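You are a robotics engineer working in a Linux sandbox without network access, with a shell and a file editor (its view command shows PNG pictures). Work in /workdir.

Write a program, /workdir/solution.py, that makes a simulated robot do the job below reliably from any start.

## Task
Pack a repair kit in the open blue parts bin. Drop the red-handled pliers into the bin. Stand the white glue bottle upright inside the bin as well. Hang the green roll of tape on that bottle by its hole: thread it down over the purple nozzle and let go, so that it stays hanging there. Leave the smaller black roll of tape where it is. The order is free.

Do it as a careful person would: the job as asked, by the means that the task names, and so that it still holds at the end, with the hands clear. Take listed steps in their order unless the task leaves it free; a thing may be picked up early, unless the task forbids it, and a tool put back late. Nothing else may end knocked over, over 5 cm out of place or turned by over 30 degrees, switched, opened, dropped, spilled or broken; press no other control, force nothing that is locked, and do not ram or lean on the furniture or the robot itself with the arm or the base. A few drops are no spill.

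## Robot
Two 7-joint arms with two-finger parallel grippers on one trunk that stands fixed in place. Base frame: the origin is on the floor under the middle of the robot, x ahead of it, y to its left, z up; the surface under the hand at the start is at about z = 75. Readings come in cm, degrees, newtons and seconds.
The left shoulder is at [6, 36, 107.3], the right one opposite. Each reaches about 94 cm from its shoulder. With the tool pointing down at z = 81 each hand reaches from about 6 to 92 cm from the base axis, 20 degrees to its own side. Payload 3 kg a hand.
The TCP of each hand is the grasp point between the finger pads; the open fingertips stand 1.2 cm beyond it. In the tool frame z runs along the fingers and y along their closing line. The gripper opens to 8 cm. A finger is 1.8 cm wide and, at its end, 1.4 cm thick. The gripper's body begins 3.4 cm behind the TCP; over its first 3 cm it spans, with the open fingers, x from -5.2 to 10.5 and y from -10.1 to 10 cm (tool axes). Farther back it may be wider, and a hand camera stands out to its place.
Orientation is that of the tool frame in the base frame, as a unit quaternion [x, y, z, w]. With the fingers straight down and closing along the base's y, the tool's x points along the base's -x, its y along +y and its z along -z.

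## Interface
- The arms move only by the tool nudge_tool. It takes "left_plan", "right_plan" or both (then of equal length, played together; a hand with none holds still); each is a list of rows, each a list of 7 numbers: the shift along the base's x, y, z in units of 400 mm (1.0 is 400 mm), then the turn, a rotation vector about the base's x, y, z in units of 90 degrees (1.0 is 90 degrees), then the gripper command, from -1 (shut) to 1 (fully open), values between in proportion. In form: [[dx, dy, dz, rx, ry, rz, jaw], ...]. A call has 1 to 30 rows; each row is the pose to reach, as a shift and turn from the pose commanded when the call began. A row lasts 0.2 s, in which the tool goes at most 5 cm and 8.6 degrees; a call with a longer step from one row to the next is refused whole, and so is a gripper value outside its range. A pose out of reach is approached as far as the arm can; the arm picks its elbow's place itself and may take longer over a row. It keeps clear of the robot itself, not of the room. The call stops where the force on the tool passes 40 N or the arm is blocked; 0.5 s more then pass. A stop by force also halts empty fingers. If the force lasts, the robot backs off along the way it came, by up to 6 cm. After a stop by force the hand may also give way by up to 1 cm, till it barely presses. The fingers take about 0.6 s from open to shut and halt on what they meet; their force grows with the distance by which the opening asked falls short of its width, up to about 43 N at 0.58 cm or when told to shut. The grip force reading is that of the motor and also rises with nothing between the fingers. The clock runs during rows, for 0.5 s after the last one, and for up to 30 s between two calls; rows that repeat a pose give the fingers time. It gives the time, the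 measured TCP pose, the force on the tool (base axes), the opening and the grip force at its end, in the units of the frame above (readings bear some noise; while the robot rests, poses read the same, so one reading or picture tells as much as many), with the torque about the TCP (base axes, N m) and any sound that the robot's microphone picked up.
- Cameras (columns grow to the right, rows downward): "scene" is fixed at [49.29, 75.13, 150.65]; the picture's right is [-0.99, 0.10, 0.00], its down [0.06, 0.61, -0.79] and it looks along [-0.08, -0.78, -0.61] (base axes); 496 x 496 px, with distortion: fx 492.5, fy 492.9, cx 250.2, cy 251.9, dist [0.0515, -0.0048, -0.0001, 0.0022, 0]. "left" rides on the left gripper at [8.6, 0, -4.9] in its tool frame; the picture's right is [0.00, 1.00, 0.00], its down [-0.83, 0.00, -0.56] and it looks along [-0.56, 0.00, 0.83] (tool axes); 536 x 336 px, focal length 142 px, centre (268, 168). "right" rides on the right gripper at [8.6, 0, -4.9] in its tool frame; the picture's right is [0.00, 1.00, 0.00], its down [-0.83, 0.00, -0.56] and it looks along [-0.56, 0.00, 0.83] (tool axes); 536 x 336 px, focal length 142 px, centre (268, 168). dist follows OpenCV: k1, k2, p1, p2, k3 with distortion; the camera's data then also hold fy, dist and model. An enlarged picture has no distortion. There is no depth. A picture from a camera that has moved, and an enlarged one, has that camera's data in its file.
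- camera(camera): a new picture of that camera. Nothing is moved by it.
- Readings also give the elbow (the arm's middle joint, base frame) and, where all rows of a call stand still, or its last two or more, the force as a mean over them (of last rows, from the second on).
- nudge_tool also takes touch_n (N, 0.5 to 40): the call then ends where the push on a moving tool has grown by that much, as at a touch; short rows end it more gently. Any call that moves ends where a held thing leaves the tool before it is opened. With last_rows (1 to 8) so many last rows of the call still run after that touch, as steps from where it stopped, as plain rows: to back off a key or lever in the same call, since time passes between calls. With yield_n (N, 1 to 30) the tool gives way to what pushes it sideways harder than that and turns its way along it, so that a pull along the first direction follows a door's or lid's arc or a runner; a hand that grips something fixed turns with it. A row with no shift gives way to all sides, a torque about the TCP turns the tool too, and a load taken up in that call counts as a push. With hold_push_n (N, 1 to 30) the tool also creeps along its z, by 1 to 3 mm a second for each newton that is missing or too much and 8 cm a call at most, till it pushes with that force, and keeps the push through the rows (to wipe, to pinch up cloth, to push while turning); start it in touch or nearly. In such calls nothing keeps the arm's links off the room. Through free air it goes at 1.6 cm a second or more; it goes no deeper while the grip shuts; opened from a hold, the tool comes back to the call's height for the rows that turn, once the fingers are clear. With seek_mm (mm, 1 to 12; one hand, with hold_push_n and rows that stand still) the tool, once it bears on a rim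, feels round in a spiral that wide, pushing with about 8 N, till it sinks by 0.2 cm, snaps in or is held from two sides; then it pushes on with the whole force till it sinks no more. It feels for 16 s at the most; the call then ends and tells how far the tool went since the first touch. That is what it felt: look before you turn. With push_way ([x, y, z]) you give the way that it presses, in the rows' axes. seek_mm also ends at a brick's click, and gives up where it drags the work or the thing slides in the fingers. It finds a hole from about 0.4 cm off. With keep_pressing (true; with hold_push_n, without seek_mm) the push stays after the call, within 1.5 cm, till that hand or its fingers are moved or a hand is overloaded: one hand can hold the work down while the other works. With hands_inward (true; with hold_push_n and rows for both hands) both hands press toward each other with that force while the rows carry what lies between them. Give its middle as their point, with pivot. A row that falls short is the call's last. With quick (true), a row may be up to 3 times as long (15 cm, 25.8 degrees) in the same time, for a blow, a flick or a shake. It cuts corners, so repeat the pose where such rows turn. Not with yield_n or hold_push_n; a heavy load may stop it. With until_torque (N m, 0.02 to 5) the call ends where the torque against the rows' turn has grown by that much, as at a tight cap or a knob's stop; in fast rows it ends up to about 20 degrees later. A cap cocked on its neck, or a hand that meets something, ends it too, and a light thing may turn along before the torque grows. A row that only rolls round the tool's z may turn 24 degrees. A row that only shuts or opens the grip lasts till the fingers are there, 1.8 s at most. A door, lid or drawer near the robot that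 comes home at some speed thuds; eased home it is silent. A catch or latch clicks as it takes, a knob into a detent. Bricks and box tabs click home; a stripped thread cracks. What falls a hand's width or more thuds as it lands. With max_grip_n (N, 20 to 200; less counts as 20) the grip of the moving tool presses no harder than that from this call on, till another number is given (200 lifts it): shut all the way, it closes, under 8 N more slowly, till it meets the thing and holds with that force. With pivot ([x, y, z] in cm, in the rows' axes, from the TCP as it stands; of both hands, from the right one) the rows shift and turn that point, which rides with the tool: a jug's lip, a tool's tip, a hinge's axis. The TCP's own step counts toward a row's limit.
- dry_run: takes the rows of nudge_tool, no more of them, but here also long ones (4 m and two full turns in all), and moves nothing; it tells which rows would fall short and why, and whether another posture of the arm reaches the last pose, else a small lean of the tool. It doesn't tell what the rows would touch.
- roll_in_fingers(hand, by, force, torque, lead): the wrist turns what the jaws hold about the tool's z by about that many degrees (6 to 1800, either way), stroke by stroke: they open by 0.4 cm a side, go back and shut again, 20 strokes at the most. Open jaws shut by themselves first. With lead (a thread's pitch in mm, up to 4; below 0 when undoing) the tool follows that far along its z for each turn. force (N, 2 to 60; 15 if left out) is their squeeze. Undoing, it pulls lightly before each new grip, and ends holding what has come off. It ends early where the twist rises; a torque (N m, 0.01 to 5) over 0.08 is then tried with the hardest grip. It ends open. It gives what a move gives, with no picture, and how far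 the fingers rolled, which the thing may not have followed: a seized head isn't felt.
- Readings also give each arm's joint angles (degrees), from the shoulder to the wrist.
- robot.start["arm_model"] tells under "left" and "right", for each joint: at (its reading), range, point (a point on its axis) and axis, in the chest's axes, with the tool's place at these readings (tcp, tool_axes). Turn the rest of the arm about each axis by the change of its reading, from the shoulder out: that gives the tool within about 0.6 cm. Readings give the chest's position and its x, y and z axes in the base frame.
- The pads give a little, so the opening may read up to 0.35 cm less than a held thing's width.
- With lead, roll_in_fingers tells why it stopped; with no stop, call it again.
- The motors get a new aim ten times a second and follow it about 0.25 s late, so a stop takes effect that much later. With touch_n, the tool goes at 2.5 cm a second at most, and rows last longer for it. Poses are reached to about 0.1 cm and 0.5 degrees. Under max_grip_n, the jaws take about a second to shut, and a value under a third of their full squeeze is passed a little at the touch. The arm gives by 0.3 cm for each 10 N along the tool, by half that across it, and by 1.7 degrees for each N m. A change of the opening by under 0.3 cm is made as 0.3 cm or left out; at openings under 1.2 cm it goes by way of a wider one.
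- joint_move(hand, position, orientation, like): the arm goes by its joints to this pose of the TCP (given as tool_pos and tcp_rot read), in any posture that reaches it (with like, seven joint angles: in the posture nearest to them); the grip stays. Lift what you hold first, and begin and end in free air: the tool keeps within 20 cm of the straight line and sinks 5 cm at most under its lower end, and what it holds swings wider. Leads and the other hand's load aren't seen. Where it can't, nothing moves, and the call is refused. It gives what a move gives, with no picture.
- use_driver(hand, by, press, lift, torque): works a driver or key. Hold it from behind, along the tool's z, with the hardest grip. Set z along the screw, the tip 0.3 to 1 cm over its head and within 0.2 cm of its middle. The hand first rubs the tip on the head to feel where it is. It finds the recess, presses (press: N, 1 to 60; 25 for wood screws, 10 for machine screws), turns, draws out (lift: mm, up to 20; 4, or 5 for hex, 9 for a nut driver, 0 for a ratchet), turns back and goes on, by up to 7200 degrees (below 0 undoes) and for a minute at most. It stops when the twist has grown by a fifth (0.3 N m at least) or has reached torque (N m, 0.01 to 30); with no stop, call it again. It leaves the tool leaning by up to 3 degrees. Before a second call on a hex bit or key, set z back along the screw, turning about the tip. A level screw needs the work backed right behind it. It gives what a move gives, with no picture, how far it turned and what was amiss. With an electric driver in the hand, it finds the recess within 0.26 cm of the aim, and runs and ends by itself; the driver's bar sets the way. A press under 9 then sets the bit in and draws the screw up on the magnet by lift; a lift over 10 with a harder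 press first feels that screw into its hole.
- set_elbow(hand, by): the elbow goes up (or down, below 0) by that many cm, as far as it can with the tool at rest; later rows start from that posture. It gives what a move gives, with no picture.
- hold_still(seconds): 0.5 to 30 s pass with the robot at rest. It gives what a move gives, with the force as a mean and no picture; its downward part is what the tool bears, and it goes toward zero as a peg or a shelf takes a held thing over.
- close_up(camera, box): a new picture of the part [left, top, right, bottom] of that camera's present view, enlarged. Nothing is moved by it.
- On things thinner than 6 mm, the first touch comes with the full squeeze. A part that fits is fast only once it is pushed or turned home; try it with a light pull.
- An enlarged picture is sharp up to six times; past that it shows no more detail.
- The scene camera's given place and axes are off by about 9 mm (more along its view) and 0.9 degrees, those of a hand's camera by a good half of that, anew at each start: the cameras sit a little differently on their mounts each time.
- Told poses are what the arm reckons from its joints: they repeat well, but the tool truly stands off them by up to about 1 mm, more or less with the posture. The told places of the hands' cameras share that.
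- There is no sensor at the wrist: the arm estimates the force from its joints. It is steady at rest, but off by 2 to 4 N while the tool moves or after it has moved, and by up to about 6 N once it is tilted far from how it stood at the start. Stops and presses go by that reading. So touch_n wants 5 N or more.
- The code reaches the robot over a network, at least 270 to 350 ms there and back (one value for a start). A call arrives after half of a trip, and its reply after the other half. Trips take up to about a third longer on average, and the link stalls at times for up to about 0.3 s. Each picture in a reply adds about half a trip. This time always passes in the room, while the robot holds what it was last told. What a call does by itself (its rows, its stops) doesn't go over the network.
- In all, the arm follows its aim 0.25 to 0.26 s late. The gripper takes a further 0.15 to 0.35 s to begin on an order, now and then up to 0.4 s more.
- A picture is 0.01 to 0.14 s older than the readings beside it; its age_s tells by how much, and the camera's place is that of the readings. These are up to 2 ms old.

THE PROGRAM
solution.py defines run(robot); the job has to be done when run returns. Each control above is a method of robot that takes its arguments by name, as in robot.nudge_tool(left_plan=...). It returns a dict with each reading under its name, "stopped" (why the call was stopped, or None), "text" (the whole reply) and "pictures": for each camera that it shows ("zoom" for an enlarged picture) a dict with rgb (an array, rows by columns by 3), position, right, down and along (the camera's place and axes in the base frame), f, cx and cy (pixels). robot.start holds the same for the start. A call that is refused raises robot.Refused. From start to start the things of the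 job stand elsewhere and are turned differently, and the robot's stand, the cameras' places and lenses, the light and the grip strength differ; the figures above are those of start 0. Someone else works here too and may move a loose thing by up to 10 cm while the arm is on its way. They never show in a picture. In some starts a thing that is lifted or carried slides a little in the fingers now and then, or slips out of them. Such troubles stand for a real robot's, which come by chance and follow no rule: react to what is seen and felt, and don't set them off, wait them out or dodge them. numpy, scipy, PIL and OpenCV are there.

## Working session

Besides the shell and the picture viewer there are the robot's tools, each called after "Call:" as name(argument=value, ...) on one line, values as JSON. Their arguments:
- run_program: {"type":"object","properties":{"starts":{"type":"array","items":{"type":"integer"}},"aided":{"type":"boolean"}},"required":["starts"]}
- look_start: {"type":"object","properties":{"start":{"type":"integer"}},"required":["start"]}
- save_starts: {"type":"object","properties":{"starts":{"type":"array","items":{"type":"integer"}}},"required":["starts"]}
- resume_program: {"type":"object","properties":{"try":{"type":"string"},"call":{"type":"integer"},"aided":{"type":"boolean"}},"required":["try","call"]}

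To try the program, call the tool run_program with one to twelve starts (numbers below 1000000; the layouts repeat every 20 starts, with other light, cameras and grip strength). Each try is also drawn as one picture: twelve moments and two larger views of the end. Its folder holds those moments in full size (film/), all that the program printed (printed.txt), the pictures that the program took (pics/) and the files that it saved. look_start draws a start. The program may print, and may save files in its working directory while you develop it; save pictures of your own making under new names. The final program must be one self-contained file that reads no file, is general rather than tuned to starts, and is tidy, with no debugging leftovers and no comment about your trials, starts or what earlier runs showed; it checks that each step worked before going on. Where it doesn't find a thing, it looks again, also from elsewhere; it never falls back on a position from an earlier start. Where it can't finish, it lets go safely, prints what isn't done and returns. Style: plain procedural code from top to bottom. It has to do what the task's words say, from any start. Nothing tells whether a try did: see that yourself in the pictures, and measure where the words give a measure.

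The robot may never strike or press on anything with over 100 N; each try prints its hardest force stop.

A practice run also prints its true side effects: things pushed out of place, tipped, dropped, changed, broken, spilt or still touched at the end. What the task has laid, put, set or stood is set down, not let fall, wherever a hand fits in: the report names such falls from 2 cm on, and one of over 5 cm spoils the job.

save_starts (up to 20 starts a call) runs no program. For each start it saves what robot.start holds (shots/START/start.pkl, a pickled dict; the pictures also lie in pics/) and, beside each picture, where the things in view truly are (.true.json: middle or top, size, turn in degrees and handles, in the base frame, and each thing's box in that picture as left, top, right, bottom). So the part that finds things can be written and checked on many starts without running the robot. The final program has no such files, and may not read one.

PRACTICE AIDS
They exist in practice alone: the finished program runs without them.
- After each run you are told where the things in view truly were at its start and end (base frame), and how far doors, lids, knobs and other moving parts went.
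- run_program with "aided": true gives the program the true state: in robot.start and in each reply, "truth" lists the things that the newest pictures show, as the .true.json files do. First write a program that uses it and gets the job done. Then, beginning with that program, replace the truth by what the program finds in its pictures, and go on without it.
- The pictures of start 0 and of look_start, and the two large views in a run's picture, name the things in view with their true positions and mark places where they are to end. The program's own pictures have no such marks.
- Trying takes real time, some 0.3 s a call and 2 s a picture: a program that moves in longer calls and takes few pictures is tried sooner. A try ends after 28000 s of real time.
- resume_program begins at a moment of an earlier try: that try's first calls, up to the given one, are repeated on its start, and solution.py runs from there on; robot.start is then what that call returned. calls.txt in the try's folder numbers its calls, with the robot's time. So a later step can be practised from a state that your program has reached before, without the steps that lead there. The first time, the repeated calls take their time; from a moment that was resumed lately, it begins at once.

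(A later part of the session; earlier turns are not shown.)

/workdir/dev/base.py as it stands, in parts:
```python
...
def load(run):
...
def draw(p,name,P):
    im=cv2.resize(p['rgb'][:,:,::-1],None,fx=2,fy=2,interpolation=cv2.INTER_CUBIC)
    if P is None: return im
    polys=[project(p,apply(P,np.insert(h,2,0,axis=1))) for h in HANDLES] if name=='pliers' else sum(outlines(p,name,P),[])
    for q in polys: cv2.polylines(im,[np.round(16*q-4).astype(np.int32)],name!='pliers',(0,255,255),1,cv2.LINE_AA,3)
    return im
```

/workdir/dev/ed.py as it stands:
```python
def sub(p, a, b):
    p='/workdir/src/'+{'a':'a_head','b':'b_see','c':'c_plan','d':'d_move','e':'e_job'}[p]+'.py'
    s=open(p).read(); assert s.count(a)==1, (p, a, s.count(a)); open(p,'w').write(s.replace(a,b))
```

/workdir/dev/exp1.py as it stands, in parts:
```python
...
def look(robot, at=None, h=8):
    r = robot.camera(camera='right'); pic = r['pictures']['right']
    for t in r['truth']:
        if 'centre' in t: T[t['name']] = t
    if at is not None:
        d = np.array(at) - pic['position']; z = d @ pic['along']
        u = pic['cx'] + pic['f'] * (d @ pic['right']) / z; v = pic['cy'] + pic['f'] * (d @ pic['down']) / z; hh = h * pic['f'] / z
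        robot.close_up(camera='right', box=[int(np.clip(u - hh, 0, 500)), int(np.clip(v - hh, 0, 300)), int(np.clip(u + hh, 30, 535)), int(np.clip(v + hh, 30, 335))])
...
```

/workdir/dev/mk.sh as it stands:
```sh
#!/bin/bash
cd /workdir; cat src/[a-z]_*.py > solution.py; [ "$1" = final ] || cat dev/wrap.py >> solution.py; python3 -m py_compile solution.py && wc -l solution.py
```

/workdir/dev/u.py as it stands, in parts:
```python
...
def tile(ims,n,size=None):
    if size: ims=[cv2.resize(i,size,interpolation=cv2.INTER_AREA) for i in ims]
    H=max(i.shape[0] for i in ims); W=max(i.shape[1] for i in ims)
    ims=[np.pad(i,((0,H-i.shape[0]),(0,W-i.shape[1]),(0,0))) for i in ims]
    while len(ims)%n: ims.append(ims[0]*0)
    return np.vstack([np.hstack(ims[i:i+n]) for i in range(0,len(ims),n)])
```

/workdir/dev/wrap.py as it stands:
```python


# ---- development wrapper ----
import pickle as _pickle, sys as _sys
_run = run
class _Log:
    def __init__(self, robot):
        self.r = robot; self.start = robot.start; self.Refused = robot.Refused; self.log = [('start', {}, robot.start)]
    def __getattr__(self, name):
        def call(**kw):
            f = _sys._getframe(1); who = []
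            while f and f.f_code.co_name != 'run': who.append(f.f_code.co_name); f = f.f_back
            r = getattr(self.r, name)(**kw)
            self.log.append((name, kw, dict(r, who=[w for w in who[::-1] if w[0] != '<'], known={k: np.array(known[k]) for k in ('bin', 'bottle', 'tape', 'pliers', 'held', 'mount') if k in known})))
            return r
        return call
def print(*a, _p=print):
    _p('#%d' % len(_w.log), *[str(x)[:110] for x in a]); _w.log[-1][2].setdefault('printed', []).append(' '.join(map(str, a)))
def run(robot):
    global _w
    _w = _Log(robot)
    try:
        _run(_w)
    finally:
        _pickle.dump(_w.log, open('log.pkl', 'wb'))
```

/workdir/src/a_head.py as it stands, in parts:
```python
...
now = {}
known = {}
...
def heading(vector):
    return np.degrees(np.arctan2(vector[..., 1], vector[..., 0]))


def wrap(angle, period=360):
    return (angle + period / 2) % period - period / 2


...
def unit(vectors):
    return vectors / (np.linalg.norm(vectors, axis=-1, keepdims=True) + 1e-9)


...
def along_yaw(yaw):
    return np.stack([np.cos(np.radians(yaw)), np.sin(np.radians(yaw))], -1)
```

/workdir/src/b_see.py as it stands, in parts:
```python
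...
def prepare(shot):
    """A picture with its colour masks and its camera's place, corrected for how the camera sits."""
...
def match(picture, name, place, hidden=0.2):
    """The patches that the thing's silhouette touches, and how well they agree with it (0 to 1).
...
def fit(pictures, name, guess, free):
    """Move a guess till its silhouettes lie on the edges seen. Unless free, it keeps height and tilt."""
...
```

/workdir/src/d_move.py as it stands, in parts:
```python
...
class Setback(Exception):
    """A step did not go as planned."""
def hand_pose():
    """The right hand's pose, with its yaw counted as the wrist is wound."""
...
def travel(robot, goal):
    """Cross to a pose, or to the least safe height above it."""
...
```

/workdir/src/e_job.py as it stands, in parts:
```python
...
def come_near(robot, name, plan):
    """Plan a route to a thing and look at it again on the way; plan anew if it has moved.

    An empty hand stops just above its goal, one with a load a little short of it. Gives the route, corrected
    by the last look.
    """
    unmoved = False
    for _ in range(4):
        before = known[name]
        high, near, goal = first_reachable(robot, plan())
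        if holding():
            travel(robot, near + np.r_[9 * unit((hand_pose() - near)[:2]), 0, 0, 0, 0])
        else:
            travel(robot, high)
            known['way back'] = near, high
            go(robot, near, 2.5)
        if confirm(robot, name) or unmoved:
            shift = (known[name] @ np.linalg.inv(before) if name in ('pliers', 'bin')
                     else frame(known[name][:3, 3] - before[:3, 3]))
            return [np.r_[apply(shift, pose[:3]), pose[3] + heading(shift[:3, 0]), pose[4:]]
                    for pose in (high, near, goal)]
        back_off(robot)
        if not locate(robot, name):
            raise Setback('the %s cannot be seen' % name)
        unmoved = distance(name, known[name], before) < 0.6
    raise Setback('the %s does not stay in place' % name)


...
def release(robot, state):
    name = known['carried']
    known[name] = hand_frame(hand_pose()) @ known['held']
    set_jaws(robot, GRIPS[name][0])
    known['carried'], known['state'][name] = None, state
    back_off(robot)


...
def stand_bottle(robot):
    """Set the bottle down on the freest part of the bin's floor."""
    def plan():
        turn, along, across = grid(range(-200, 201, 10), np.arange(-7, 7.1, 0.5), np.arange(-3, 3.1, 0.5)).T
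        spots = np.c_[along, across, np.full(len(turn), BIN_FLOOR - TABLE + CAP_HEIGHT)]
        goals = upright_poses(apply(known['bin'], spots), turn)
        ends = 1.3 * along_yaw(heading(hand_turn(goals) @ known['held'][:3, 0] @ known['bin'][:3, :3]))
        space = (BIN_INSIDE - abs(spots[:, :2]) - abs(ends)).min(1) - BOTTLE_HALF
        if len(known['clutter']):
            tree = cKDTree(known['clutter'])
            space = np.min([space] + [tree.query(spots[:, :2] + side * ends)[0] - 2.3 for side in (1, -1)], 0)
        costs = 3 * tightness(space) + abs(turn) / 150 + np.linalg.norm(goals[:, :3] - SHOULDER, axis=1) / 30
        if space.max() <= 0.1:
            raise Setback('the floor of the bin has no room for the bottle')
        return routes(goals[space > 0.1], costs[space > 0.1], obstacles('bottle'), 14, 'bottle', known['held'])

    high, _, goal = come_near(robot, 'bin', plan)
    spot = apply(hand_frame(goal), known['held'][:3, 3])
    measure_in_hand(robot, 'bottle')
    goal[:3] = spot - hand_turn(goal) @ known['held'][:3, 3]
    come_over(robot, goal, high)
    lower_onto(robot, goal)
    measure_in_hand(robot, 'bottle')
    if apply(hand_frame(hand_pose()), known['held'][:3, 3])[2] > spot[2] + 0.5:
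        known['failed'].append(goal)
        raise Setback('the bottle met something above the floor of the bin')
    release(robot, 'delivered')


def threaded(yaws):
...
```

```bash
cd /workdir && cat > /tmp/t.py <<'E'
exec(open('dev/base.py').read())
ims=[]
for run in sorted(glob.glob('runs/014_*'))+sorted(glob.glob('runs/013_*')):
  L=pickle.load(open(f'{run}/log.pkl','rb')); T={}
  for i,(n,kw,r) in enumerate(L):
    if 'right_tool_pos' in r: now.update(r)
    for t in r.get('truth') or []:
        if 'centre' in t: T[t['name']]=t
    if n=='close_up' and 'confirm' in r['who'] and 'hang_tape' in r['who']:
        known.clear(); known.update(r['known'])
        p=prepare(r['pictures']['zoom']); b=known['bottle']; c=np.array(T['glue bottle']['centre'])
        pl=fit([p],'bottle',b,False); s=match(p,'bottle',pl)[1]
        cam=p['camera'][:3,3]-b[:3,3]
        # tape offset at the last stand before threading
        off=''
        for j in range(i,min(i+8,len(L))):
            for t in L[j][2].get('truth') or []:
                if t['name']=='insulating tape' and 'centre' in t and 'go' in L[j][2]['who'] and not off: off=np.array(t['centre'])[:2]-c[:2]
        print(run[5:],i,'before',b[:3,3]-c-[0,0,5.2],'after',(pl[:3,3]-c)[:2],'score %.2f'%s,'cam',cam.round(0),off)
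        if s<0.8 : ims.append(draw(p,'bottle',pl))
cv2.imwrite('/tmp/a.png',tile(ims,3,(500,400)))
E
python3 /tmp/t.py
```

```text
Traceback (most recent call last):
  File "/tmp/t.py", line 18, in <module>
    if t['name']=='insulating tape' and 'centre' in t and 'go' in L[j][2]['who'] and not off: off=np.array(t['centre'])[:2]-c[:2]
                                                                                         ^^^
ValueError: The truth value of an array with more than one element is ambiguous. Use a.any() or a.all()
```

View /tmp/a.png

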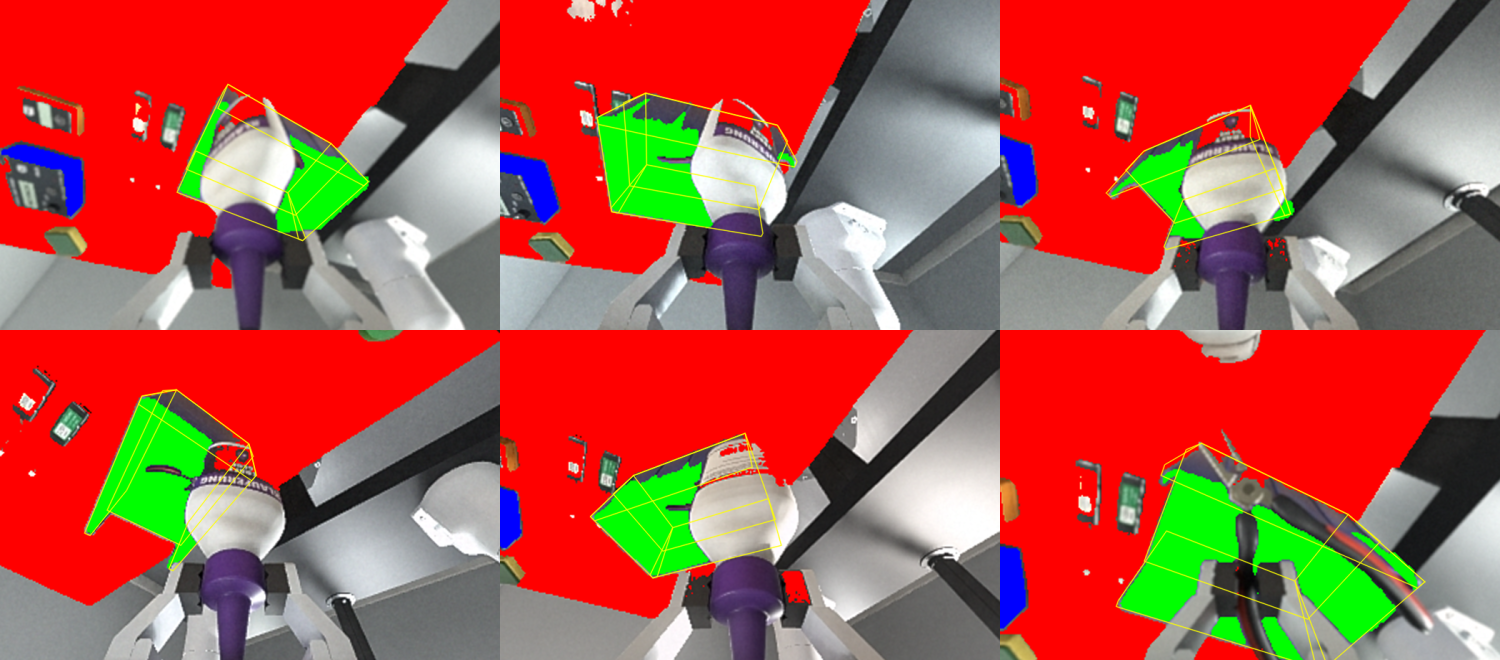

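```bash
cd /workdir && sed -i "s/and not off: off/and len(off)==0: off/" /tmp/t.py && python3 /tmp/t.py
```

```text
014_start18 184 before [ 0.03  0.1  -0.13] after [0.16 0.03] score 0.96 cam [-9. -2. 15.] [0.2 0.1]
014_start20 97 before [ 0.1  -0.01 -0.01] after [0.18 0.02] score 0.96 cam [-6. -4. 13.] [0. 0.]
014_start21 127 before [ 0.07  0.01 -0.01] after [0.13 0.15] score 0.96 cam [ -5. -11.  13.] [0.1 0.2]
014_start22 97 before [ 0.08  0.11 -0.  ] after [0.08 0.3 ] score 0.37 cam [ -5. -13.  15.] [-1.8 -3.6]
014_start22 106 before [-0.04  0.11 -0.  ] after [0.05 0.13] score 0.99 cam [-1.  4. 24.] [0.1 0. ]
014_start23 97 before [ 0.05 -0.06 -0.01] after [0.1 0.1] score 0.96 cam [ -7. -10.  13.] [0.2 0.2]
014_start24 129 before [ 0.17  0.07 -0.12] after [0.23 0.28] score 0.95 cam [ -9. -10.  13.] [0.2 0.2]
014_start24 138 before [ 0.23  0.28 -0.12] after [0.23 0.28] score 0.10 cam [-14.  -7.  13.] [-1.3  0. ]
014_start24 147 before [ 0.14  0.1  -0.12] after [0.05 0.17] score 0.92 cam [ 1. -3. 18.] [0.  0.1]
014_start25 178 before [ 0.08  0.12 -0.03] after [0.08 0.12] score 0.06 cam [  2. -16.  13.] [-0.1 -1.6]
014_start25 187 before [ 0.12  0.13 -0.03] after [0.23 0.06] score 0.96 cam [-4.  1. 15.] [ 0.1 -0.1]
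014_start26 119 before [ 0.    0.08 -0.01] after [0.05 0.16] score 0.95 cam [ -5. -11.  15.] [0.  0.1]
014_start27 97 before [-0.02  0.06  0.02] after [-0.    0.11] score 0.95 cam [-6. -8. 13.] [0.1 0.1]
014_start28 99 before [0.09 0.02 0.01] after [0.08 0.06] score 0.96 cam [-5. -6. 13.] [0.1 0. ]
014_start29 121 before [ 0.05 -0.03  0.02] after [ 0.07 -0.02] score 0.89 cam [-8. -9. 15.] [0. 0.]
014_start34 119 before [ 0.04 -0.08 -0.  ] after [0.03 0.09] score 0.95 cam [ -4. -13.  13.] [0.  0.1]
013_start10 95 before [ 0.13  0.01 -0.18] after [0.14 0.09] score 0.96 cam [-4. -3. 14.] [0.1 0.2]
013_start11 132 before [-0.02  0.03  0.01] after [0.03 0.02] score 0.96 cam [-7. -4. 13.] [0.1 0.1]
013_start12 97 before [0.16 0.08 0.01] after [0.17 0.21] score 0.95 cam [ -5. -10.  14.] [0.1 0.1]
013_start13 144 before [0.13 0.06 0.04] after [0.15 0.09] score 0.96 cam [-4. -5. 13.] [-0.1  0.2]
013_start15 97 before [-0.1   0.18  0.  ] after [0.05 0.09] score 0.96 cam [-7. -5. 13.] [0.  0.1]
013_start16 98 before [-0.01  0.04 -0.  ] after [0.11 0.05] score 0.96 cam [-7. -5. 14.] [0.1 0. ]
013_start17 153 before [-0.03  0.01 -0.13] after [0.06 0.17] score 0.96 cam [-7. -4. 13.] [0.1 0. ]
013_start18 126 before [-0.09  0.02 -0.11] after [0.08 0.06] score 0.97 cam [-10.  -4.  14.] [0.1 0.1]
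013_start19 97 before [0.06 0.13 0.01] after [0.13 0.14] score 0.96 cam [-6. -6. 13.] [0.1 0.1]
```

View /tmp/a.png

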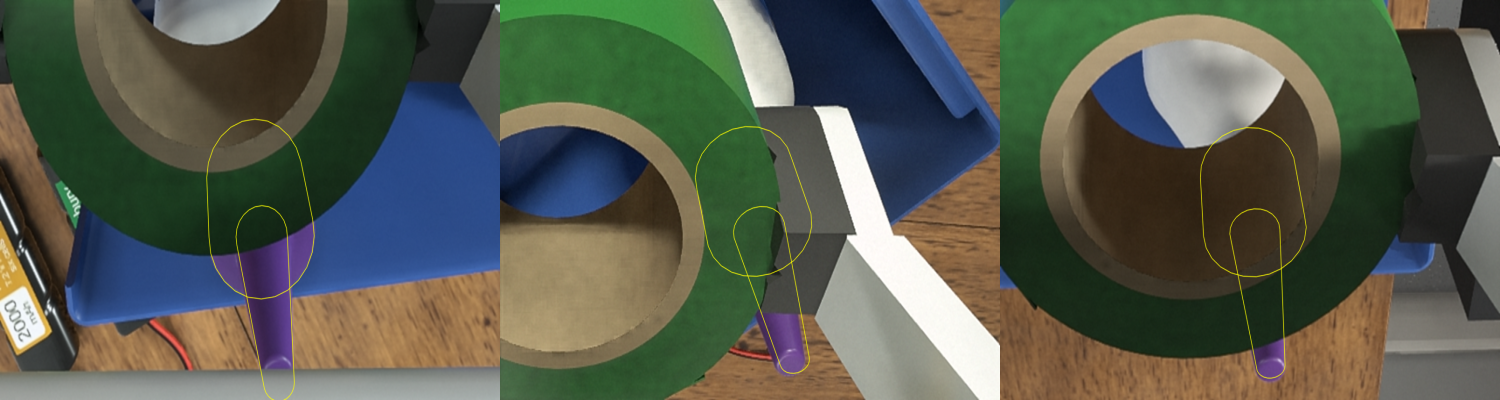

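```bash
cd /workdir && python3 - <<'E'
exec(open('dev/ed.py').read())
sub('e','''            travel(robot, near + np.r_[9 * unit((hand_pose() - near)[:2]), 0, 0, 0, 0])
''','''            bearing = wrap(heading(hand_pose() - near) - near[3])
            bearing = np.clip(bearing, -85, 85) if name == 'bottle' else bearing
            travel(robot, near + np.r_[9 * along_yaw(near[3] + bearing), 0, 0, 0, 0])
''')
sub('e','''    An empty hand stops just above its goal, one with a load a little short of it. Gives the route, corrected
    by the last look.
''','''    An empty hand stops just above its goal, one with a load a little short of it, where the load does not hide
    the bottle's cap. Gives the route, corrected by the last look.
''')
sub('e','''        raise Setback('the bottle met something above the floor of the bin')
    release(robot, 'delivered')
''','''        raise Setback('the bottle met something above the floor of the bin')
    release(robot, 'delivered')
    known['bottle'][2, 3] = spot[2]
''')
E
dev/mk.sh
```

```text
1149 solution.py
```

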